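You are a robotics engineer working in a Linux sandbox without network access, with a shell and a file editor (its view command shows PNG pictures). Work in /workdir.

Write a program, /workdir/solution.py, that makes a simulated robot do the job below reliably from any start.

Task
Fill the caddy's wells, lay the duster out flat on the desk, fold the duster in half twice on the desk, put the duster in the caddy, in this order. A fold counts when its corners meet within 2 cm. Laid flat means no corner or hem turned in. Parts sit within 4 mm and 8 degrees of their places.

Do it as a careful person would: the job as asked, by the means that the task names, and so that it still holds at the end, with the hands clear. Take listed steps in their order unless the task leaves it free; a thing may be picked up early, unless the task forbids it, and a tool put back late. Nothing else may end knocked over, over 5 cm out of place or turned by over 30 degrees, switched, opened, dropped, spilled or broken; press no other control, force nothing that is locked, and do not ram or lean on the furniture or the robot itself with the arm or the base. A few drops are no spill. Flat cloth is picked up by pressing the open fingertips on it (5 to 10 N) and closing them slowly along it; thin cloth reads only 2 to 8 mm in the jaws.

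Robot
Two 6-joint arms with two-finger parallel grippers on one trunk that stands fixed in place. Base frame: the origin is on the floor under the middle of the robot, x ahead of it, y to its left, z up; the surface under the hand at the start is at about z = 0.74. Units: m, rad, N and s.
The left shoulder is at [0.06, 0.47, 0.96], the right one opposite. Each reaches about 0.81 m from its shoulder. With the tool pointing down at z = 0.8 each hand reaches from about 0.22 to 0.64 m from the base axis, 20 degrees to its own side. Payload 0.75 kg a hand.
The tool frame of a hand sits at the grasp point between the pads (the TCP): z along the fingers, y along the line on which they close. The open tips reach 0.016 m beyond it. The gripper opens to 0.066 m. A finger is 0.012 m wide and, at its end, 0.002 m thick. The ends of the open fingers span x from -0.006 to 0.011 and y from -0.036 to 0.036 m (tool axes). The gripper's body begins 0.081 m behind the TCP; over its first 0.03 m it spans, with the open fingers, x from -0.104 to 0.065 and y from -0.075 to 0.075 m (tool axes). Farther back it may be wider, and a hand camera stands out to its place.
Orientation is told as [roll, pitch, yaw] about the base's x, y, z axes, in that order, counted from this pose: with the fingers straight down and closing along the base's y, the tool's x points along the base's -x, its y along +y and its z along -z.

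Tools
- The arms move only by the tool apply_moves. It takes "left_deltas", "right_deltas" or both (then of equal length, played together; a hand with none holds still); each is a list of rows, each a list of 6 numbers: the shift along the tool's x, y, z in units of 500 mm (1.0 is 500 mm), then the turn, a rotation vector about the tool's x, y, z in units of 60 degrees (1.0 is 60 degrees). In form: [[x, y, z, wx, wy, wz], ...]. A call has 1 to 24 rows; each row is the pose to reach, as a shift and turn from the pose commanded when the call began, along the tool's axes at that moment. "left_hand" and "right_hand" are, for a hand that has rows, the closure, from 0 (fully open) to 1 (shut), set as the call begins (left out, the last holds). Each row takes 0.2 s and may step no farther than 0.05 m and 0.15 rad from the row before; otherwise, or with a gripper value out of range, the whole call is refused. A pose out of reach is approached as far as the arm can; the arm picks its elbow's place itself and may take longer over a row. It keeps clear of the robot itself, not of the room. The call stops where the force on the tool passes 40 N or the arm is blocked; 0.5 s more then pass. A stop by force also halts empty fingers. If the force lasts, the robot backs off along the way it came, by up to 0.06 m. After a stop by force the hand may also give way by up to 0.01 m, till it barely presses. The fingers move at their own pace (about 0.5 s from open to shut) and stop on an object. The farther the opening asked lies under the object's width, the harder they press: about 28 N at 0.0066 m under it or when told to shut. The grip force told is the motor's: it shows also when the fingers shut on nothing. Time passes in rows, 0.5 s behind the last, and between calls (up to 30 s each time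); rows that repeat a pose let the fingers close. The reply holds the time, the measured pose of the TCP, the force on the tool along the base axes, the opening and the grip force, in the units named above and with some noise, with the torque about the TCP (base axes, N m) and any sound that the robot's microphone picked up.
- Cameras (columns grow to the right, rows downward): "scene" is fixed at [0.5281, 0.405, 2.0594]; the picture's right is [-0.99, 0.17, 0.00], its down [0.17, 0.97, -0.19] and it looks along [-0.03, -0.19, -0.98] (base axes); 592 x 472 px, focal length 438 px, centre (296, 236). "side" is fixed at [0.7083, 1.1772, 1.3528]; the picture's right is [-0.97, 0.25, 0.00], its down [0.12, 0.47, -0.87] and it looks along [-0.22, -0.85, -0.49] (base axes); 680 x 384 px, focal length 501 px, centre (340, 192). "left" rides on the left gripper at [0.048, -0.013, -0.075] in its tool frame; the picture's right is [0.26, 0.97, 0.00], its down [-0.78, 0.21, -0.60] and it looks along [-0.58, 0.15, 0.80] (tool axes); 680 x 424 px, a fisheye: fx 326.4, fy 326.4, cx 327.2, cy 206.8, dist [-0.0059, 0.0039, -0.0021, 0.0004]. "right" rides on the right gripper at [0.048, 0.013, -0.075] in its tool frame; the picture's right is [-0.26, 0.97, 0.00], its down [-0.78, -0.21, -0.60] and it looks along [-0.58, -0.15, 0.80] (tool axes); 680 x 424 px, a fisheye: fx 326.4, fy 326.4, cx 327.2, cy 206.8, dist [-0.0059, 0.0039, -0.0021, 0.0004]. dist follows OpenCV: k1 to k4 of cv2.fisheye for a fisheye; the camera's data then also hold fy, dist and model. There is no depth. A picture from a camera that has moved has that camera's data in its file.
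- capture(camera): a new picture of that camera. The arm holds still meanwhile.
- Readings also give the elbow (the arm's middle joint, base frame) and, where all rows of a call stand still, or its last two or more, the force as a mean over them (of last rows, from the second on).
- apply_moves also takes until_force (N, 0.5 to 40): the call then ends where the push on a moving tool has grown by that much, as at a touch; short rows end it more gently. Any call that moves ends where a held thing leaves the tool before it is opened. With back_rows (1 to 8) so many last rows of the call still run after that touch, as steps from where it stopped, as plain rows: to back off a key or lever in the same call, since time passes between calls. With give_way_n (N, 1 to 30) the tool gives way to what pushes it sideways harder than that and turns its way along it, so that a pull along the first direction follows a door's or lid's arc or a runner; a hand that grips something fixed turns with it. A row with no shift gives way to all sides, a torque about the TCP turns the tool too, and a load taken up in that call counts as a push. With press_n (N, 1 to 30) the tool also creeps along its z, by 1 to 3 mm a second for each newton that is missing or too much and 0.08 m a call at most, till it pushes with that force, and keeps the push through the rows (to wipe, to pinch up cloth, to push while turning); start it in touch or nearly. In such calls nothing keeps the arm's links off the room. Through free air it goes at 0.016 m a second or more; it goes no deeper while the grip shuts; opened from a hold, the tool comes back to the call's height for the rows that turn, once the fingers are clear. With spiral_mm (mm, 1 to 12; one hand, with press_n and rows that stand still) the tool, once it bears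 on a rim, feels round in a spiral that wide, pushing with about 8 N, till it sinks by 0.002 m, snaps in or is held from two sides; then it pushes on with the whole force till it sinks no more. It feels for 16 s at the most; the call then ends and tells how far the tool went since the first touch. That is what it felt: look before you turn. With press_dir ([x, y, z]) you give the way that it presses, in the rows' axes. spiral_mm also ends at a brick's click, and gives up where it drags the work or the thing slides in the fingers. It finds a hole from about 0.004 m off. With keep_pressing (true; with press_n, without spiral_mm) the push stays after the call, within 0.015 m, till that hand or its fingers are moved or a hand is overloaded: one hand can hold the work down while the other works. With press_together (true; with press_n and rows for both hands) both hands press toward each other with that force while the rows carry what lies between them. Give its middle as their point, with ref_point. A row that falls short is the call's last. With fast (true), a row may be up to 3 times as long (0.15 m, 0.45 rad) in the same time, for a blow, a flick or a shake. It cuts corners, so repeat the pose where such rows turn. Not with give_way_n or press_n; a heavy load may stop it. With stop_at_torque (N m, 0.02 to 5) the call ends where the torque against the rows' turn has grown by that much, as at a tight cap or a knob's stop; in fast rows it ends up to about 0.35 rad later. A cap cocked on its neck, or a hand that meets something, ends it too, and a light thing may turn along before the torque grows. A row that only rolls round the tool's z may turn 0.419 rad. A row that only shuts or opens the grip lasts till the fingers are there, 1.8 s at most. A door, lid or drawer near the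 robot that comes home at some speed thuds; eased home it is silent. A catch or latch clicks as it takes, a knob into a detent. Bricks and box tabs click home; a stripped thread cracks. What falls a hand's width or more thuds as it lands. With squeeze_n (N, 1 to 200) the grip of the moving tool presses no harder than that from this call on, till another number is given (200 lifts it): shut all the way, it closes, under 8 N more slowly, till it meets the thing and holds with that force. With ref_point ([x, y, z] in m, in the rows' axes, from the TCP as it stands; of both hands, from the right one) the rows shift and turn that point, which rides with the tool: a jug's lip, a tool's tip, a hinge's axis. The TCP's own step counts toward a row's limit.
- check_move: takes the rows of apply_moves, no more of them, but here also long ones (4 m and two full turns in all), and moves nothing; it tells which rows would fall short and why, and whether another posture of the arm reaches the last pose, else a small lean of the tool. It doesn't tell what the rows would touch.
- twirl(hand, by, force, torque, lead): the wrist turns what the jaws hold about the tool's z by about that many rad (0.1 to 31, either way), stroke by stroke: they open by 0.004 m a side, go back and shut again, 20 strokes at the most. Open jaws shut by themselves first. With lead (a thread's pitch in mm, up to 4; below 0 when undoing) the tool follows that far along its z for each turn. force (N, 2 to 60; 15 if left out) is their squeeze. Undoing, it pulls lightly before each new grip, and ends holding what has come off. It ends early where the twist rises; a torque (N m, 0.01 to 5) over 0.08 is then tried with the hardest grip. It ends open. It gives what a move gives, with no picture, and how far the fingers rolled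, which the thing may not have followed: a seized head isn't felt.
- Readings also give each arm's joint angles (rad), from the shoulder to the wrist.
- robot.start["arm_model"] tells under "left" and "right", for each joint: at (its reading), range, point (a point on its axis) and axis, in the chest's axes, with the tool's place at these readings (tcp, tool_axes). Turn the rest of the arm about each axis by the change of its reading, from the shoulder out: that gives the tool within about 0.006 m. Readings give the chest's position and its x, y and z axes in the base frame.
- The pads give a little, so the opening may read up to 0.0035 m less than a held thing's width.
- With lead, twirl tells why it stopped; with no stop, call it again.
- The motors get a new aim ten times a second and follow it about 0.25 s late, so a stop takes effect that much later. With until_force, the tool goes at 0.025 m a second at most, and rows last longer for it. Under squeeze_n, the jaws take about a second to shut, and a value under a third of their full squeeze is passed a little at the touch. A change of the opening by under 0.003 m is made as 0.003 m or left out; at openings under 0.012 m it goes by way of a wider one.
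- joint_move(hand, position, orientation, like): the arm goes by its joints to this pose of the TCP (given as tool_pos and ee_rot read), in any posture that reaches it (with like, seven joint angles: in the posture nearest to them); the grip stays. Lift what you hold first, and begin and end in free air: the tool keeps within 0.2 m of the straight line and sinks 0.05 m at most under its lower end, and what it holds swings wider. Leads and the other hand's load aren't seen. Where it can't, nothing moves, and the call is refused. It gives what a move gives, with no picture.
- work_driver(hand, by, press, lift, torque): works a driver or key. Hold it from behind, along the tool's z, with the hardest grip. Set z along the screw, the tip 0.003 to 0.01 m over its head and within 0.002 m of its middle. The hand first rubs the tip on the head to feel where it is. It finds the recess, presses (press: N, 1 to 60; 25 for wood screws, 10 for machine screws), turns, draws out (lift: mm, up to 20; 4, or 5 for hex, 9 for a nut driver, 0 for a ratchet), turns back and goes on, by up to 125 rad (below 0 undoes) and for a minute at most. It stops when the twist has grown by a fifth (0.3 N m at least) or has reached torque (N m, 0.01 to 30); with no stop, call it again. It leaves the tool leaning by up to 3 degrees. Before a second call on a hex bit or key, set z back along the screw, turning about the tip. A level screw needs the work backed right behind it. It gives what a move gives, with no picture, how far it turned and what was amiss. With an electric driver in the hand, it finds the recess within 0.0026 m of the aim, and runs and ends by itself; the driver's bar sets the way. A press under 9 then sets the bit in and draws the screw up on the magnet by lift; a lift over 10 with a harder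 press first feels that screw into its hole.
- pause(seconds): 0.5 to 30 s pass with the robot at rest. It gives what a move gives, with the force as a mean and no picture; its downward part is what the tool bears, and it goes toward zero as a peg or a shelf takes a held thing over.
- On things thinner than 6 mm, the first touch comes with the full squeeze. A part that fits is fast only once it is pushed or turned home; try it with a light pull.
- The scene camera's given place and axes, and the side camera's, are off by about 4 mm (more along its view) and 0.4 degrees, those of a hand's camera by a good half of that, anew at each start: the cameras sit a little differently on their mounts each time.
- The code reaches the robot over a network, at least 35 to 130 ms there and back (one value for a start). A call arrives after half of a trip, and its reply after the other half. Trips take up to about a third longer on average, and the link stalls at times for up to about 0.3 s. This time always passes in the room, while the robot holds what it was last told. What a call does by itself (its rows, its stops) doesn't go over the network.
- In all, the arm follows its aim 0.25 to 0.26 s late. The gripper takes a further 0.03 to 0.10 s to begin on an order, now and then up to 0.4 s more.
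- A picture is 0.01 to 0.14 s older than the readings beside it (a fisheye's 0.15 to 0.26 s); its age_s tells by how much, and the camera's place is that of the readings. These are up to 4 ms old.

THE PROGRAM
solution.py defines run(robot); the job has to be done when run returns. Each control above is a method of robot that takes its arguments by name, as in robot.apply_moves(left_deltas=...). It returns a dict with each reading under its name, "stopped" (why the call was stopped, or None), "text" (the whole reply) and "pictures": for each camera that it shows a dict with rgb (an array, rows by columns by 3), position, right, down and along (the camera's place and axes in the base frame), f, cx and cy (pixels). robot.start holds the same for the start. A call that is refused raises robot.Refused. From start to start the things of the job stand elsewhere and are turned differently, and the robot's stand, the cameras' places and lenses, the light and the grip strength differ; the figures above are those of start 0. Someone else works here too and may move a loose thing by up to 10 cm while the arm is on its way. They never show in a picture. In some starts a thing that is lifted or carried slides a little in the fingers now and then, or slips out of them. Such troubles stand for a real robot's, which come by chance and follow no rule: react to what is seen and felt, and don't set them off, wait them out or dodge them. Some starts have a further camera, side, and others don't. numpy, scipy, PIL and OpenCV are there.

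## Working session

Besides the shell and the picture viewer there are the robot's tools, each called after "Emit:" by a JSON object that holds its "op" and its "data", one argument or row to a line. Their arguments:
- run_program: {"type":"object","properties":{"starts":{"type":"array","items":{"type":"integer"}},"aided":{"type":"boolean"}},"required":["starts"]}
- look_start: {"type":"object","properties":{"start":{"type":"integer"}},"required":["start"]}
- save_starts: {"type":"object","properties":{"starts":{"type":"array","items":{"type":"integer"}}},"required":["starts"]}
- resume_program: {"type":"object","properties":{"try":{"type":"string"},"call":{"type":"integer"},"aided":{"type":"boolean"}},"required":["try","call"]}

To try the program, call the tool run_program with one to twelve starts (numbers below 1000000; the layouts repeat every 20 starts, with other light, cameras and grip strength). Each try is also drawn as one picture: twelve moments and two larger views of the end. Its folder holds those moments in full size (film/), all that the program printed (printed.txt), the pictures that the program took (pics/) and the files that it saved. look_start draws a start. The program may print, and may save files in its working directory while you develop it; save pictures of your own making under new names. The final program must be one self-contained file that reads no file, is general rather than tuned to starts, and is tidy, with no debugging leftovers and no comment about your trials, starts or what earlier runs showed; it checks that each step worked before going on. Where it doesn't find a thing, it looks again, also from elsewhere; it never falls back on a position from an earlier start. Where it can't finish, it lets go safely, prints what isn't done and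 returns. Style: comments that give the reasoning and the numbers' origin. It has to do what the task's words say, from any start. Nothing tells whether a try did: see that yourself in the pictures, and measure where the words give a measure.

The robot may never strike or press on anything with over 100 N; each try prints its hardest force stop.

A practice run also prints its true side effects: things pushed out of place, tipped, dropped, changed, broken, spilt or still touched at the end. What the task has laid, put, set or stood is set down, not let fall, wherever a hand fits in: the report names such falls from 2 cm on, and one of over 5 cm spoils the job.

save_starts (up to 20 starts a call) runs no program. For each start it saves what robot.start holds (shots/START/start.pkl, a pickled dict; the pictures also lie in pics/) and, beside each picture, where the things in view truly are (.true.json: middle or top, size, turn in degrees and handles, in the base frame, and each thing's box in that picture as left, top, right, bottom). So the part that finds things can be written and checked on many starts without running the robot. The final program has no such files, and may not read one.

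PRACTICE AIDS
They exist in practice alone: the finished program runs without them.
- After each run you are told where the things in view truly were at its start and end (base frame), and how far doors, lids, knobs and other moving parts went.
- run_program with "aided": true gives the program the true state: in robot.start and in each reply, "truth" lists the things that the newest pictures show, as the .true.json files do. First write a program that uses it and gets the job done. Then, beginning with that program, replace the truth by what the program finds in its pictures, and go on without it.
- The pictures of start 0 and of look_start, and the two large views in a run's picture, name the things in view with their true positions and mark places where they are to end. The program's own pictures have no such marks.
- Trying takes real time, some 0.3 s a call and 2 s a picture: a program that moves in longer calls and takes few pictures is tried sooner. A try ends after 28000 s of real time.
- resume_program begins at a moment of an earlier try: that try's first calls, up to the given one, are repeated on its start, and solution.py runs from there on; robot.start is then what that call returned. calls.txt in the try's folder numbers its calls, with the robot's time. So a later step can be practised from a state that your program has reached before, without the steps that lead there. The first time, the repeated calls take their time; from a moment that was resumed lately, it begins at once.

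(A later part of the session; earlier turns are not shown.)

```bash
cd /workdir; cat src/78_fold.py
```

```text
# ---------------------------------------------------------------------------------------------
# Folding and stowing the duster. Its corners are counted from the near right one, anticlockwise.
# ---------------------------------------------------------------------------------------------
BITE = 0.019                                # so short a piece of hem stands up in the jaws, and isn't doubled
END_BITE = 0.026                            # still takes both layers where one ends 13 mm short
SPINE_BITE = 0.045                          # reaches the inner layers, which lie 20 mm inside the spine
FROM_CORNER = 0.04                          # a pinch this near the corners leads them, and can't slip off
FOLD_LEAN = 0.3
STAGGER = 0.0085                            # the first fold's top half is laid so far to the left


def leaning(way, angle):
    """The swing that leans a hand's body toward a way, so that its fingers trail."""
    return left_of(way) * angle


def marks_at(corners):
    return corners + 0.01 * unit(corners.mean(0) - corners)


class Folder(Spreader):
    spine = None                            # the way that the second fold's crease faces
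    creased = False                         # whether an earlier attempt has begun to fold it

    def slip_out(self, arms, way, angle):
        """Open a little, and draw the leaning fingers off the cloth along their length."""
        self.body.grip({arm: min(arm.width + 0.02, FULL_OPENING) for arm in arms})
        keys = {arm: [key_of(arm.pose) * [1, 1, 1, 1, part, part] + [*(way * (0.04 * np.sin(angle) + 0.01)), up, 0, 0, 0]
                      for up, part in ((0.03, 1), (0.08, 0.5))] for arm in arms}
        self.body.follow(self.cloth_ways(keys, {arm: arm.pose for arm in arms}, 0.02)
                         or {arm: line(arm.pose, arm.over(arm.pose, 0.85)) for arm in arms})

    def plan_first_fold(self, corners):
        """Pinches at both ends of the near hem, or None."""
        along, pinches = unit(corners[3] - corners[0]), []
        for arm, k in ((self.right, 0), (self.left, 3)):
            way = Pinch.at_edge(corners[k] - 0.018 * arm.side * along, -left_of(along), BITE, 1, marks_at(corners)[k])
            pinches.append(self.plan_beside(arm, [(0, way)], corners[k], corners[3 - k])[1])
        return pinches if all(pinches) else None

    def find_corner(self, arm, guess, reach):
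        """Where a hand's camera sees the near corner on its own side, or None."""
        def drawn(plan):
            return np.clip(((plan.xy - guess) * [1, -arm.side]).min(-1) / 0.001, -1, 1)

        shift = self.look_closely(arm, guess + [0.007, -0.007 * arm.side], reach=reach, drawn=drawn)
        return None if shift is None else guess + shift

    def fold_once(self, *pinches):
        """The far hem is beyond the hands' reach. So the duster is hung up by the near one, half of
        it is laid on the desk going outward, and the hands come back to meet the corners that lie
        there. Tells whether they did.

        The second fold's outer layer has a longer way round, and ends 21 mm behind the inner one.
        Laying the top half a little to the left shares that gap out between both ends.
        """
        if not self.take(*pinches):
            return False
        arms, way, lean = self.body.arms, np.array([-1.0, 0.0]), 0.6
        corners = {arm: np.array([self.near_x + 0.035, self.flat_y + arm.side * DUSTER_SIDE / 2]) for arm in arms}

        def keys(*marks):
            return {arm: [[*(corners[arm] + [out, STAGGER * part - 0.019 * arm.side]), height, -arm.side * np.pi / 2,
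                           *leaning(way, part * lean)] for out, height, part in marks] for arm in arms}

        lift = keys((0.11, 0.2, 0), (0.09, 0.3, 0), (0.02, 0.335, 0), (-0.04, 0.33, 0))
        for arm in arms:
            lift[arm].insert(0, key_of(arm.pose) + [0.02, 0, 0.06, 0, 0, 0])
        held = self.lead(lift, 0.035, rest=3)
        held = held and self.lead(keys(
            (0.02, 0.27, 0), (0.16, 0.17, 0), (0.22, 0.15, 0), (0.17, 0.135, 0), (0.11, 0.1, 0.5)), rest=2)
        for reach, marks in ((0.045, [(0.07, 0.08, 0.7)]), (0.015, [(BITE + 0.018, 0.05, 1), (BITE - 0.011, 0.022, 1),
                                                                    (BITE - 0.011, 0.012, 1)])):
            for arm in arms if held else ():
                seen = self.find_corner(arm, corners[arm], reach)
                corners[arm] = corners[arm] if seen is None else seen
            held = held and self.lead(keys(*marks), 0.015, rest=2)
        self.slip_out(arms, way, lean) if held else self.give_up(arms)
        return held

    def plan_second_fold(self, corners):
        """The left hand takes the right end near the corners that are to meet the left ones.
        Gives the Pinch, the keys of its way and the corner that is to be met, or None."""
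        arm, marks = self.left, marks_at(corners)
        edge, goal = (corners[k] + FROM_CORNER * unit(corners[k ^ 1] - corners[k]) for k in (0, 3))
        way, ahead = unit(goal - edge), unit(edge - corners[0])
        end = goal - way * (END_BITE - 0.0125) + 0.0035 * ahead
        _, pinch = self.plan_pinch(arm, [(0, Pinch.at_edge(edge, left_of(ahead), END_BITE, 2, marks[0]))], ahead)
        if pinch is None:
            return None
        # The arc stays inside the circle about the crease, so the lower half isn't pulled along.
        keys = np.array(
            [[*(pinch.middle + gone * way), height, pinch.yaw, 0, 0]
             for gone, height in ((0.008, 0.039), (0.05, 0.099), (0.125, 0.124))]
            + [[*(end - to_go * way), height, pinch.yaw, *leaning(way, part * FOLD_LEAN)] for to_go, height, part in (
                (0.07, 0.099, 0.6), (0.025, 0.059, 1), (0, 0.031, 1), (0, 0.019, 1), (-0.036, 0.049, 1))])
        ways = self.cloth_ways({arm: keys}, {arm: pinch.hand(0)}, 0.02)
        if ways and clearance(hand_points(0.03), ways[arm], self.obstacles()) > 0.006:
            return pinch, keys[:-1], marks[3]
        return None

    def fold_again(self, pinch, keys, mark):
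        """Tells whether one half was laid over the other."""
        arm, way = pinch.arm, unit(keys[-1, :2] - keys[0, :2])
        if not self.take(pinch):
            return False
        if self.lead({arm: keys[:4] + [*pinch.shift, 0, 0, 0, 0]}, rest=2):
            seen = self.look_closely(arm, mark, pinch.shift - 0.002 * way, 0.03)
            if self.lead({arm: keys[4:] + [*(pinch.shift if seen is None else seen), 0, 0, 0, 0]}, 0.015):
                self.slip_out([arm], way, FOLD_LEAN)
                self.spine = -way
                return True
        self.give_up([arm])
        return False

    def by_spine(self, corners):
        """The folded duster's corners, counted from the first one at its spine."""
        outward = -left_of(unit(np.roll(corners, -1, 0) - corners).T).T
        first = np.argmax(outward @ self.spine)
        self.spine = outward[first]
        return np.roll(corners, -first, 0)

    def swivel(self, corners, goal, way):
        """Turn the folded duster under two fingertips till its spine faces a way, and take its
        middle as far toward a goal as that hand reaches. Tells whether it did."""
        middle, by, best = corners.mean(0), wrap(heading(way) - heading(self.spine)), (np.inf, None)
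        for arm, part, spin, quarter in itertools.product(
                self.body.arms, (1, 0.7, 0.4, 0), (by, by - np.sign(by) * 2 * np.pi), range(4)):
            ends = np.array([middle, middle + part * (goal - middle)])
            yaws = heading(self.spine) + quarter * np.pi / 2 + np.array([0, spin])
            cost = abs(spin) + 20 * norm(ends[1] - goal)
            if cost < best[0] and norm(ends - arm.shoulder[:2]).max() < EASY_REACH:
                hands = [hand_at(np.r_[place, 0.0045, yaw, 0, 0])
                         for *place, yaw in np.linspace(*np.c_[ends, yaws], int(abs(spin) / 0.12) + 8)]
                hands = [shifted(hands[0], UP * up) for up in np.linspace(0.06, 0, 7)] + hands + [shifted(hands[-1], UP * 0.06)]
                if arm.reaches(*hands) and clearance(hand_points(0.05), hands, self.obstacles()) > 0.008:
                    best = cost, (arm, hands)
        if best[1] is None:
            return False
        arm, hands = best[1]
        self.body.grip({arm: 0.05})
        self.travel(arm, hands[0])
        self.body.follow({arm: hands[1:]})
        self.spine = way
        return True

    def plan_stow(self, corners):
        """Hung up, the layers would spread apart. So the right hand takes all four at the spine, and
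        draws them over the tray's end wall like a sledge. Gives the Pinch and the keys, or None."""
        (tray,), (way,) = tray_lines(self.survey.caddy[None])
        arm, edge, best = self.right, (corners[0] + corners[1]) / 2, (np.inf, None)
        for mark in marks_at(corners)[:2]:
            cost, pinch = self.plan_pinch(arm, [(0, Pinch.at_edge(edge, -self.spine, SPINE_BITE, 4, mark))], mark - edge)
            if pinch is None:
                continue
            start, end = key_of(pinch.hand(0)), (pinch.inner - corners.mean(0)) @ self.spine
            yaw = start[3] + wrap(heading(way) - heading(self.spine))
            keys = [start + [0, 0, 0.03, 0, 0, 0]] + [
                [*(tray + along * way), height, yaw, *leaning(way, pinch.roll)] for along, height in (
                    (-0.17, 0.075), (end - 0.015, 0.075), (end, 0.045), (end, 0.014))]
            ways = self.cloth_ways({arm: keys}, {arm: pinch.hand(0)}, 0.02)
            if ways and abs(wrap(heading(-ways[arm][-1][:3, 0]) - yaw)) < 0.2:
                room = clearance(hand_points(0.035), ways[arm], self.obstacles())
                cost += max(0.02 - room, 0) * 40
                if room > 0.006 and cost < best[0]:
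                    best = cost, (pinch, keys)
        return best[1]

    def stow(self, pinch, keys):
        """Tells whether the duster was let down in the tray."""
        if not self.take(pinch):
            return False
        keys[0][:2] += pinch.shift
        if self.lead({pinch.arm: keys}, 0.015):
            self.let_go([pinch.arm])
            return True
        self.give_up([pinch.arm])
        return False

    def see_folded(self, layers):
        """The duster's corners, if its outline is a half or a quarter of the flat one's. Corners
        that miss each other make it longer by half as much or more."""
        self.see_duster(layers)
        corners, half = self.rectangle_seen(0.03), DUSTER_SIDE / 2
        if corners is not None and np.all(
                np.abs(sides_of(corners) - [half, half * 4 / layers] * 2) < (0.018 if layers == 2 else 0.025)):
            return corners
        return None

    def second_fold(self):
        """The duster is first slid to where the left hand reaches both ends with ease. Tells
        whether the fold was made."""
        place = np.array([self.near_x + 0.035 + DUSTER_SIDE / 4, 0.23])
        for _ in range(6):
            corners = self.see_folded(2)
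            if corners is None:
                return False
            steps = self.plan_second_fold(corners) if norm(self.cloth.middle - place) < 0.045 else None
            if steps is None:
                if not self.slide(place, 2):
                    return False
            elif self.fold_again(*steps):
                return True
        return False

    def bring_to_tray(self):
        """Line the folded duster up before the tray, spine first, and draw it in. Tells whether it did."""
        run_up = RUN_UP
        for _ in range(10):
            corners = self.see_folded(4)
            if corners is None:
                return False
            if self.make_room():
                continue
            corners = self.by_spine(corners)
            (tray,), (way,) = tray_lines(self.survey.caddy[None])
            askew = self.spine @ way < np.cos(0.25)
            if askew and self.swivel(corners, tray - run_up * way, way):
                continue
            if not askew and norm(tray - run_up * way - corners.mean(0)) < 0.03:
                steps = self.plan_stow(corners)
                if steps:
                    if self.stow(*steps):
                        return True
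                    continue
                run_up += 0.03              # the hand has no room so near the caddy
            if not self.slide(np.array([0.42, 0.1]) if askew else tray - run_up * way, 4):
                return False
        return False

    def lies_stowed(self):
        """Whether the duster is in the tray, and no larger than its neat pile can look there."""
        self.see_duster(4)
        return self.lies_in_tray() and max(cv2.minAreaRect(self.cloth.points.astype(np.float32))[1]) < 0.195

    def do_duster(self):
        if self.creased:
            self.see_duster(2)
            self.shake_out() if self.cloth.area < 0.7 * DUSTER_SIDE ** 2 else self.spread_more()
            self.creased = False
        pinches = self.spread(self.plan_first_fold)
        self.creased = True
        if not (self.fold_once(*pinches) and self.second_fold()):
            raise Trouble("the duster's corners don't meet")
        if not (self.bring_to_tray() and self.lies_stowed()):
            raise Trouble("the duster doesn't lie neatly in the tray")
```

```bash
cd /workdir; cat src/70_pinch.py src/75_duster.py src/90_job.py
```

```text
# ---------------------------------------------------------------------------------------------
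# Holding cloth. A hand's state is told as a key: its fingertips' x, y and height over the desk,
# its yaw, and the level rotation vector by which it is swung from hanging straight down.
# ---------------------------------------------------------------------------------------------
TIP = np.array([0.0025, 0, TIP_LENGTH])     # the middle of the fingers' ends, which are 17 mm long
INSET = 0.015                               # a pinch's middle is this far from a corner
LEANS = sorted(np.arange(-0.5, 0.76, 0.05), key=abs)    # beyond these the hand's body meets the desk
HOVER = pose(-UP * 0.07)                    # from here a hand's camera sees the hem sharply


def hand_at(key):
    axes = turn([*key[4:], 0]) @ tool_axes(key[3])
    return pose(key[:3] + UP * (DESK_Z + 0.0085 * abs(axes[2, 0])) - axes @ TIP, axes)


def key_of(hand):
    swing = unit(np.cross(hand[:3, 2], UP)) * np.arccos(np.clip(-hand[2, 2], -1, 1))
    tip = carry(hand, TIP) - UP * (DESK_Z + 0.0085 * abs(hand[2, 0]))
    return np.r_[tip, heading(-turn(-swing) @ hand[:3, 0]), swing[:2]]


class Pinch:
    """A way to set the open fingers on cloth. As they close, it buckles up between the pads."""

    def __init__(self, middle, inward, opening, step, mark):
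        self.middle, self.inward, self.opening = middle, inward, opening
        self.inner, self.outer = (middle + side * inward * opening / 2 for side in (1, -1))
        self.roll = np.arcsin(step / opening)   # the inner finger stands higher by step
        self.mark = mark                    # where the hand's camera is to find the outline
        self.shift = np.zeros(2)            # from the scene camera's cloth to the hand camera's
        self.arm = self.yaw = self.lean = None

    @classmethod
    def at_edge(cls, edge, inward, depth, layers=1, mark=None):
        """One finger bears on the cloth, so deep from its edge, and draws all layers against the
        other, which stands on the desk 11 mm beside it."""
        return cls(edge + inward * (depth - 0.011) / 2, inward, depth + 0.011, 0.001 + layers * 0.0028,
                   edge + 0.008 * inward if mark is None else mark)

    @classmethod
    def ridge(cls, middle, across, mark):
        """Both fingers bear on the cloth. At this opening they raise only the top layer."""
        return cls(middle, across, 0.042, 0, mark)

    def by(self, arm, yaw, lean):
        pinch = copy.copy(self)
        pinch.arm, pinch.yaw, pinch.lean = arm, yaw, lean
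        return pinch

    def hand(self, height):
        axes = turn(np.r_[-left_of(self.inward), 0] * self.roll) @ tool_axes(self.yaw, self.lean)
        return hand_at(np.r_[self.middle + self.shift, height, key_of(pose((0, 0, 0), axes))[3:]])

    def view(self):
        """The hand's pose for a look at the mark. Its camera sees nothing that lies behind it."""
        ahead = toward(self.yaw)
        return shifted(self.hand(0) @ HOVER, np.r_[ahead * min((self.mark - self.middle) @ ahead, 0), 0])

    def in_reach(self, spare=0.0):
        out = np.r_[spare * unit(self.middle - self.arm.shoulder[:2]), 0]
        return self.arm.reaches(*(shifted(hand, out) for hand in (
            self.view(), self.hand(0.02), self.hand(0), self.hand(-0.025))))


class Pincher(Porter):
    doubted = None                          # where the duster lay when a hand's camera missed it

    def plan_pinch(self, arm, ways, ahead=None, solids=()):
        """The best (cost, Pinch) that this arm can make of the ways (cost, Pinch).
        With ahead, the hand has to face that way."""
        best, solids = (np.inf, None), self.obstacles() + list(solids)
        for (extra, way), side in itertools.product(ways, (-1, 1)):
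            yaw = heading(way.inward) + side * np.pi / 2
            if (ahead is not None and toward(yaw) @ ahead <= 0) or desk_margin(self.survey.desk, way.outer) < 0.006:
                continue
            for lean in LEANS:
                pinch = way.by(arm, yaw, lean)
                if pinch.in_reach() and pinch.in_reach(0.006):
                    hands = [pinch.view(), pinch.hand(0.02), pinch.hand(0)]
                    room = min(clearance(hand_points(opening), hands, solids) for opening in (pinch.opening, 0.01))
                    cost = extra + abs(lean) + 0.1 * arm.solve(hands[2])[5] ** 2 + max(0.025 - room, 0) * 40
                    if room > 0.008 and cost < best[0]:
                        best = cost, pinch
                    if room > 0.025:
                        break
        return best

    def plan_beside(self, arm, ways, mine, other):
        """When the other hand takes a corner too, this one faces it, and stays on its own side of
        the middle between the two."""
        ahead = unit(other - mine)
        beyond = Solid(on_desk([*((mine + other + ahead) / 2), heading(ahead)]), (1, 1, 1))
        return self.plan_pinch(arm, ways, ahead, [beyond])

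    def plan_corner(self, arm, tip, partner=None, best_way=None):
        """A corner can be taken from any side between its two hems' normals."""
        ways = []
        for angle in heading(tip.inward) + np.linspace(-np.pi / 4, np.pi / 4, 5):
            along = left_of(toward(angle))
            edge = tip.xy + along * (along @ tip.inward) * np.sqrt(2) * INSET
            cost = 0.5 * abs(wrap(angle - heading(tip.inward if best_way is None else best_way)))
            ways.append((cost, Pinch.at_edge(edge, toward(angle), 0.028)))
        return self.plan_pinch(arm, ways) if partner is None else self.plan_beside(arm, ways, tip.xy, partner.xy)

    def look_closely(self, arm, place, guess=(0, 0), reach=0.02, drawn=None):
        """How far the outline at a place is from where the scene camera saw it, as this hand has it."""
        shot = self.survey.shoot(arm)
        shot.hide(self.others())
        return shift_seen(shot, self.survey.desk, drawn or self.cloth.drawn, self.cloth.z, place, guess, reach)

    def take(self, *pinches):
        """Pinch the cloth. Tells whether each hand holds it; if not, none does."""
        self.body.grip({pinch.arm: pinch.opening for pinch in pinches})
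        for pinch in pinches:
            self.travel(pinch.arm, pinch.view(), len(pinches) == 1)
            shift = self.look_closely(pinch.arm, pinch.mark)
            if shift is None:
                # The duster may have been moved. If the scene camera denies that, it is believed.
                before, self.doubted = self.doubted, self.cloth.middle
                if before is None or norm(before - self.doubted) > 0.004:
                    return False
            else:
                pinch.shift = shift
            pinch.lean = next((pinch.lean + more for more in LEANS[:9]
                               if pinch.by(pinch.arm, pinch.yaw, pinch.lean + more).in_reach()), None)
            if pinch.lean is None:
                return False
        self.body.settle({pinch.arm: pinch.hand(0.024) for pinch in pinches}, 0.003, 2)
        # An arm yields by about 4.5 mm/N at 1 m from its shoulder. With its friction, the 5 to
        # 10 N that are needed read as 11 N.
        soft = {p.arm: 0.0045 * norm(p.middle - p.arm.shoulder[:2]) ** 2 for p in pinches}
        for step in (0.008, 0.004):         # friction alone may stop a hand on its way down
            if not self.body.go({p.arm: p.hand(0.006 - 5 * soft[p.arm]) for p in pinches}, step=step, rest=1):
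                break
        for _ in range(4):
            if any(abs(arm.force[2] - 11) > 2.5 for arm in soft):
                self.body.press({arm: np.clip((11 - arm.force[2]) * soft[arm], -0.006, 0.01) for arm in soft})
        self.put_down = lambda: self.give_up(soft)
        for _ in range(3):                  # the robot may stop the fingers as they rub on the desk
            if not self.body.grip({arm: 0 for arm in soft}, rows=3, squeeze_n=60) or max(
                    arm.width for arm in soft) < 0.015:
                break
            self.body.press({arm: np.clip((11 - arm.force[2]) * soft[arm], -0.006, 0.015) for arm in soft})
        if self.holding(soft):
            return True
        self.let_go(soft)
        return False

    @staticmethod
    def holding(arms):
        """One layer reads about 2.5 mm, shut empty fingers 0."""
        return all(0.0008 < arm.width < 0.025 for arm in arms)

    def cloth_ways(self, keys, starts, step):
        """The poses through keys for each arm, all reaching them together; a key may leave out the
        swing. Where an arm is too short, its hand swings outward."""
        tracks = {}
        for arm in keys:
            track = np.vstack([key_of(starts[arm])] + [np.r_[key, 0, 0][:6] for key in keys[arm]])
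            out = np.array([heading(key[:2] - arm.shoulder[:2]) for key in track])
            track[:, 3] = out + wrap(track[:, 3] - out)
            track[1:, 3] = np.clip(track[1:, 3], out[1:] - 2.7, out[1:] + 2.7)
            tracks[arm] = track
        steps = np.abs(np.diff(list(tracks.values()), axis=1))
        marks = np.r_[0, np.cumsum(np.maximum(norm(steps[..., :3]) / step, norm(steps[..., 3:]) / 0.12).max(0) + 1e-6)]
        rows, ways = np.linspace(0, marks[-1], int(marks[-1]) + 2)[1:], {}
        for arm, track in tracks.items():
            track = np.array([np.interp(rows, marks, column) for column in track.T]).T
            outward = np.array([[0, 0, 0, 0, *-left_of(unit(key[:2] - arm.shoulder[:2]))] for key in track])
            needs = [next((swing for swing in np.arange(0, 1.6, 0.04) if arm.reaches(hand_at(key + swing * out))), None)
                     for key, out in zip(track, outward)]
            if None in needs:
                return None
            needs = (np.array(needs) - 0.07 * np.abs(rows[:, None] - rows)).max(1)
            ways[arm] = [hand_at(key) for key in track + needs[:, None] * outward]
            if any(arm.solve(hand) is None for hand in ways[arm]):
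                return None
        return ways

    def lead(self, keys, step=0.025, rest=1):
        """Take held cloth through keys. Tells whether it got there with the cloth still held."""
        ways = self.cloth_ways(keys, {arm: arm.pose for arm in keys}, step)
        for _ in range(3 if ways else 0):
            stopped = self.body.follow(ways, rest=rest)
            if not stopped or "force" in stopped or not self.holding(keys):
                return not stopped and self.holding(keys)
            # The robot takes thin cloth that settles in the jaws for lost, and stops.
            row = np.argmin(sum(norm(np.array(way)[:, :3, 3] - arm.pose[:3, 3]) for arm, way in ways.items()))
            ways = {arm: way[row:] for arm, way in ways.items()}
        return False

    def let_go(self, arms, away=(0, 0), rise=0.04):
        """Open a little and rise, drawing away so that the pinched flap sinks outward."""
        self.body.grip({arm: min(arm.width + 0.026, FULL_OPENING) for arm in arms})
        keys = {arm: [key_of(arm.pose)[:4] + [*away, up, 0] for up in (rise, 0.09)] for arm in arms}
        self.body.follow(self.cloth_ways(keys, {arm: arm.pose for arm in arms}, 0.02)
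                         or {arm: line(arm.pose, arm.over(arm.pose, 0.85)) for arm in arms})

    def give_up(self, arms):
        """Bring down what is still held, clear of the caddy, and let it go."""
        holders = [arm for arm in arms if self.holding([arm])]
        for arm in arms:
            if arm not in holders:
                self.let_go([arm])
                self.park(arm)
        keys = {arm: key_of(arm.pose)[:4] for arm in holders}
        if any(key[2] > 0.03 or key[1] < self.flat_y - 0.2 for key in keys.values()):
            middle = np.mean([key[1] for key in keys.values()])
            for arm, (x, y, height, yaw) in keys.items():
                high = max(height, 0.3 * (y < self.flat_y - 0.2))
                y_end = self.flat_y + (y - middle if len(holders) > 1 else 0.1 * arm.side)
                keys[arm] = [[x, y, high, yaw], [0.53, y_end, high, yaw], [0.38, y_end, 0.012, yaw]]
            self.lead(keys)
        if holders:
            self.let_go(holders)


# ---------------------------------------------------------------------------------------------
# Spreading the duster
# ---------------------------------------------------------------------------------------------
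def sides_of(corners):
    return norm(np.roll(corners, -1, 0) - corners)


class Spreader(Pincher):
    def __init__(self, robot):
        super().__init__(robot)
        self.pulled = []                    # the tips that were pulled, so as to try others next
        self.missed = []                    # where the hands have just failed to lift it
        self.areas = []                     # what the duster covered before each move
        self.drags = 0                      # how many moves in a row have only pulled at a tip
        self.slid = False                   # whether the last move only slid it
        self.turn_over = False              # whether the next lay is to turn it over

    def see_duster(self, layers=1):
        for _ in range(3):
            self.cloth = Outline(self.overview(), DESK_Z + layers * LAYER)
            if self.cloth.found:
                return
        raise Trouble("the duster isn't to be seen")

    def rectangle_seen(self, most_short=0.02):
        """The duster's corners, from near right on anticlockwise, if its outline has four clean ones."""
        corners, short = self.cloth.quadrangle()
        if corners is None or short.max() > most_short:
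            return None
        return np.roll(corners, -np.argmin(corners.sum(1)), 0)

    def lies_flat(self, slack):
        """A flat duster shows its whole area and sides to within 1.5 % and 9 mm, and blur takes
        11 mm off its corners. A hem or a corner that is turned in takes off more."""
        corners = self.rectangle_seen(0.012)
        return (corners is not None and self.cloth.area > (0.985 - 0.004 * slack) * DUSTER_SIDE ** 2
                and np.abs(sides_of(corners) - DUSTER_SIDE).max() < 0.009 + 0.0017 * slack)

    def slide(self, goal, layers):
        """Draw the duster's middle toward a goal with a fingertip, as far as a hand can. Tells
        whether one could.

        Cloth clings to cloth more than to the desk, so all layers come along. A pull in line with
        the middle doesn't turn it. If the finger slips, it goes again and bears down harder.
        """
        for deeper in (0, 0.003, 0.006):
            start, points = self.cloth.middle, self.cloth.points
            spot = points[np.argmax(unit(points - start) @ (goal - start))] - 0.035 * unit(goal - start)
            arms = sorted(self.body.arms, key=lambda arm: norm(spot + (goal - start) / 2 - arm.shoulder[:2]))
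            for part, arm in itertools.product((1, 0.7, 0.4), arms):
                by, yaw, low = part * (goal - start), heading(spot - arm.shoulder[:2]), layers * 0.002 - 0.0035 - deeper
                keys = [[*spot, 0.06, yaw], [*spot, low, yaw], [*(spot + by), low, yaw], [*(spot + by), 0.06, yaw]]
                ways = self.cloth_ways({arm: keys}, {arm: hand_at(np.r_[keys[0], 0, 0])}, 0.01)
                if ways and clearance(hand_points(0), ways[arm], self.obstacles()) > 0.008:
                    break
            else:
                return deeper > 0
            self.body.grip({arm: 0})
            self.travel(arm, ways[arm][0])
            self.body.follow(ways)
            self.see_duster(layers)
            if (self.cloth.middle - start) @ by > 0.5 * by @ by:
                break
        return True

    def hems(self):
        """(doubt, tip, next tip) for the stretches of the outline that may be a hem from corner to corner."""
        found = []
        for a, b in itertools.permutations(self.cloth.tips, 2):
            outward, inward = self.cloth.bulge(a, b)
            length = norm(b.xy - a.xy)
            if 0.22 < length < DUSTER_SIDE + 0.02 and outward < 0.035:
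                again = sum(norm(tip.xy - before) < 0.04 for tip in (a, b) for before in self.missed)
                found.append((a.flaw + b.flaw + max(0.3 - length, 0) / 0.05 + (outward + inward) / 0.025
                              + 0.7 * again, a, b))
        return found

    def plan_lift(self, most_doubt):
        """(Pinches at the two ends of a hem, the hem's length between them, whether it is on the
        duster's far side), or None."""
        best = (np.inf, None)
        for doubt, *tips in self.hems():
            right, left = sorted(tips, key=lambda tip: tip.xy[1])
            if doubt < most_doubt and left.xy[1] - right.xy[1] > 0.1:
                across = left_of(unit(tips[1].xy - tips[0].xy))
                plans = [self.plan_corner(arm, tip, other, across)
                         for arm, tip, other in ((self.right, right, left), (self.left, left, right))]
                cost = doubt + 0.5 * (plans[0][0] + plans[1][0])
                if cost < best[0]:
                    # The blurred tips lie about 3 mm inside the true corners.
                    held = [pinch.inner for _, pinch in plans]
                    insets = (held[0] - right.xy - held[1] + left.xy) @ unit(left.xy - right.xy)
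                    best = cost, ([pinch for _, pinch in plans], DUSTER_SIDE - insets - 0.006, across[0] < 0)
        return best[1]

    def lift_and_lay(self, pinches, span, is_far):
        """Hang the duster up by a hem, and draw it out as it comes down on the desk.

        A hem that was turned in keeps a curl. If the curl is toward the desk it rolls under again,
        so when a lay has failed the next one turns the duster over. If the hands hold such a hem
        (it reads as two layers) they lay it at the far side, and the other one comes in reach.
        """
        if not self.take(*pinches):
            self.missed += [pinch.mark for pinch in pinches]
            return
        arms, self.missed = self.body.arms, []
        doubled = max(arm.width for arm in arms) > 0.0046
        outward = doubled or is_far != self.turn_over
        turned = outward != is_far
        self.turn_over = not (outward or turned)

        def keys(*marks):
            return {arm: [[x, self.flat_y + arm.side * span / 2, height, -arm.side * np.pi / 2] for x, height in marks]
                    for arm in arms}

        # When turned over, the pinched flap rolls in unless the cloth is taut and is wiped outward.
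        way, start = (1, 0.25) if outward else (-1, 0.66)
        end = 0.585 if outward else 0.32 if turned else self.near_x + 2 * INSET
        lift = keys((0.46, 0.3), (start + 0.08 * way, 0.34), (start, 0.32))
        for arm in arms:
            lift[arm].insert(0, key_of(arm.pose) + [0, 0, 0.08, 0, 0, 0])
        if self.lead(lift, 0.035, rest=3) and self.lead(keys(
                (start + 0.06 * way, 0.265), (start + 0.21 * way, 0.12), (end - 0.04 * way, 0.035), (end, 0.01)), 0.03):
            self.let_go(arms, (0.028 * way, 0), 0.005) if turned else self.let_go(arms, (0.015 * way, 0))
        else:
            self.give_up(arms)

    def pull_corner(self, height):
        """Pull a tip away from the heap, which draws a hem straight. Lifted high by its top layer
        alone, the duster falls out of its folds. The best place to pull it to is where the right
        hand can take it. Tells whether a hand could reach a tip."""
        goals = np.array([[self.near_x + 0.07, self.flat_y - 0.15], [0.42, 0.5], [0.62, 0.3]])
        options, high = [], height > 0.1
        for tip, (k, goal) in itertools.product(self.cloth.tips, enumerate(goals)):
            pull = min((goal - tip.xy) @ unit(tip.xy - self.cloth.middle), 0.25)
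            again = sum(norm(tip.xy - before) < 0.03 for before in self.pulled)
            if pull > 0.03 or high:
                options.append((0.6 * tip.flaw - 8 * pull + (k > 0) + 0.7 * again, tip, goal))
        for _, tip, goal in sorted(options, key=lambda option: option[0]):
            ridges = [(20 * depth, Pinch.ridge(tip.xy + depth * tip.inward, toward(heading(tip.inward) + angle),
                                               tip.xy + 0.008 * tip.inward))
                      for depth in (0.045, 0.075) for angle in np.arange(4) * np.pi / 4]
            _, pinch = min((self.plan_pinch(arm, ridges) if high else self.plan_corner(arm, tip)
                            for arm in self.body.arms if norm(goal - arm.shoulder[:2]) < 0.68),
                           key=lambda plan: plan[0])
            if pinch:
                self.pulled.append(tip.xy)
                if self.take(pinch):
                    x, y, _, yaw = key_of(pinch.arm.pose)[:4]
                    start = goal + 0.28 * unit([0.47, self.flat_y + 0.05] - goal) if high else np.array([x, y])
                    start -= max(norm(start - pinch.arm.shoulder[:2]) - 0.7, 0) * np.array([0, -pinch.arm.side])
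                    end = yaw + wrap(heading(start - goal) - heading(tip.inward))
                    if self.lead({pinch.arm: [[x, y, min(height, 0.34), yaw], [*start, height, yaw],
                                              [*goal, 0.03, end], [*goal, 0.008, end]]}):
                        self.let_go([pinch.arm], 0.015 * unit(goal - start))
                    else:
                        self.give_up([pinch.arm])
                return True
        return False

    def shake_out(self):
        self.areas.clear()
        self.turn_over, self.drags = False, 0
        if not (self.pull_corner(0.4) or self.slide(np.array([0.47, self.flat_y + 0.05]), 1)):
            raise Trouble("no hand can take hold of the duster")

    def spread_more(self):
        """Make one move toward a flat duster."""
        share, short = self.cloth.area / DUSTER_SIDE ** 2, self.near_x - self.cloth.points[:, 0].min()
        if self.lies_on_caddy():
            return self.shake_out()
        if share > 0.78 and short > 0.025 and not self.slid:
            self.slid = self.slide(self.cloth.middle + [short + 0.008, 0], 1)
            if self.slid:
                return
        self.slid = False
        self.areas.append(share)
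        if len(self.areas) > 2 and share < min(self.areas[-3] + 0.04, 0.7):
            return self.shake_out()
        plan = self.plan_lift(4.2 + 0.4 * len(self.pulled))
        self.drags = 0 if plan else self.drags + 1
        if plan:
            self.lift_and_lay(*plan)
        elif self.drags > 4 or not self.pull_corner(0.035):
            self.shake_out()

    def spread(self, plan):
        """Lay the duster out flat, so that the next step can be planned; gives that plan. The
        more often it has come close, the less is asked of it."""
        near_misses = 0
        self.pulled, self.missed, self.areas = [], [], []
        for _ in range(40):
            self.see_duster()
            if not self.lies_on_caddy() and self.make_room():
                continue
            if self.lies_flat(min(near_misses, 4)):
                steps = plan(self.rectangle_seen())
                if steps:
                    return steps
                if not self.slid and self.slide(np.array([self.near_x + 0.008 + DUSTER_SIDE / 2, self.flat_y]), 1):
                    self.slid = True
                    continue
            near_misses += self.lies_flat(7)
            self.spread_more()
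        raise Trouble("the duster won't lie flat")

# ---------------------------------------------------------------------------------------------
# The job
# ---------------------------------------------------------------------------------------------
class Job(Filler, Folder):
    def put_caddy_back(self):
        self.overview()
        now, home = self.survey.caddy, self.home.copy()
        home[2] = now[2] + wrap(home[2] - now[2])
        if not self.slide_caddy(home, 0.015):
            raise Trouble("the caddy doesn't follow the hand")

    def attempt(self, step, times):
        """Each step begins by looking, so it can be begun anew, whatever has broken it off.
        Gives what did so the last time, or None once it is done."""
        for _ in range(times):
            try:
                if any(arm.grips for arm in self.body.arms):
                    self.put_down()
                return step()
            except Exception as error:
                trouble = error
        return trouble


def run(robot):
    job = Job(robot)
    steps = [("finding the desk and the caddy", job.calibrate, 2), ("filling the wells", job.fill_wells, 3),
             ("spreading, folding and stowing the duster", job.do_duster, 8)]
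    for k, (_, step, times) in enumerate(steps):
        if trouble := job.attempt(step, times):
            print(f"Not done: {'; '.join(name for name, *_ in steps[k:])} ({trouble}).")
            break
    if job.home is not None and (trouble := job.attempt(job.put_caddy_back, 3)):
        print(f"Not done: putting the caddy back ({trouble}).")
    job.attempt(lambda: job.park(job.left, job.right), 2)
```

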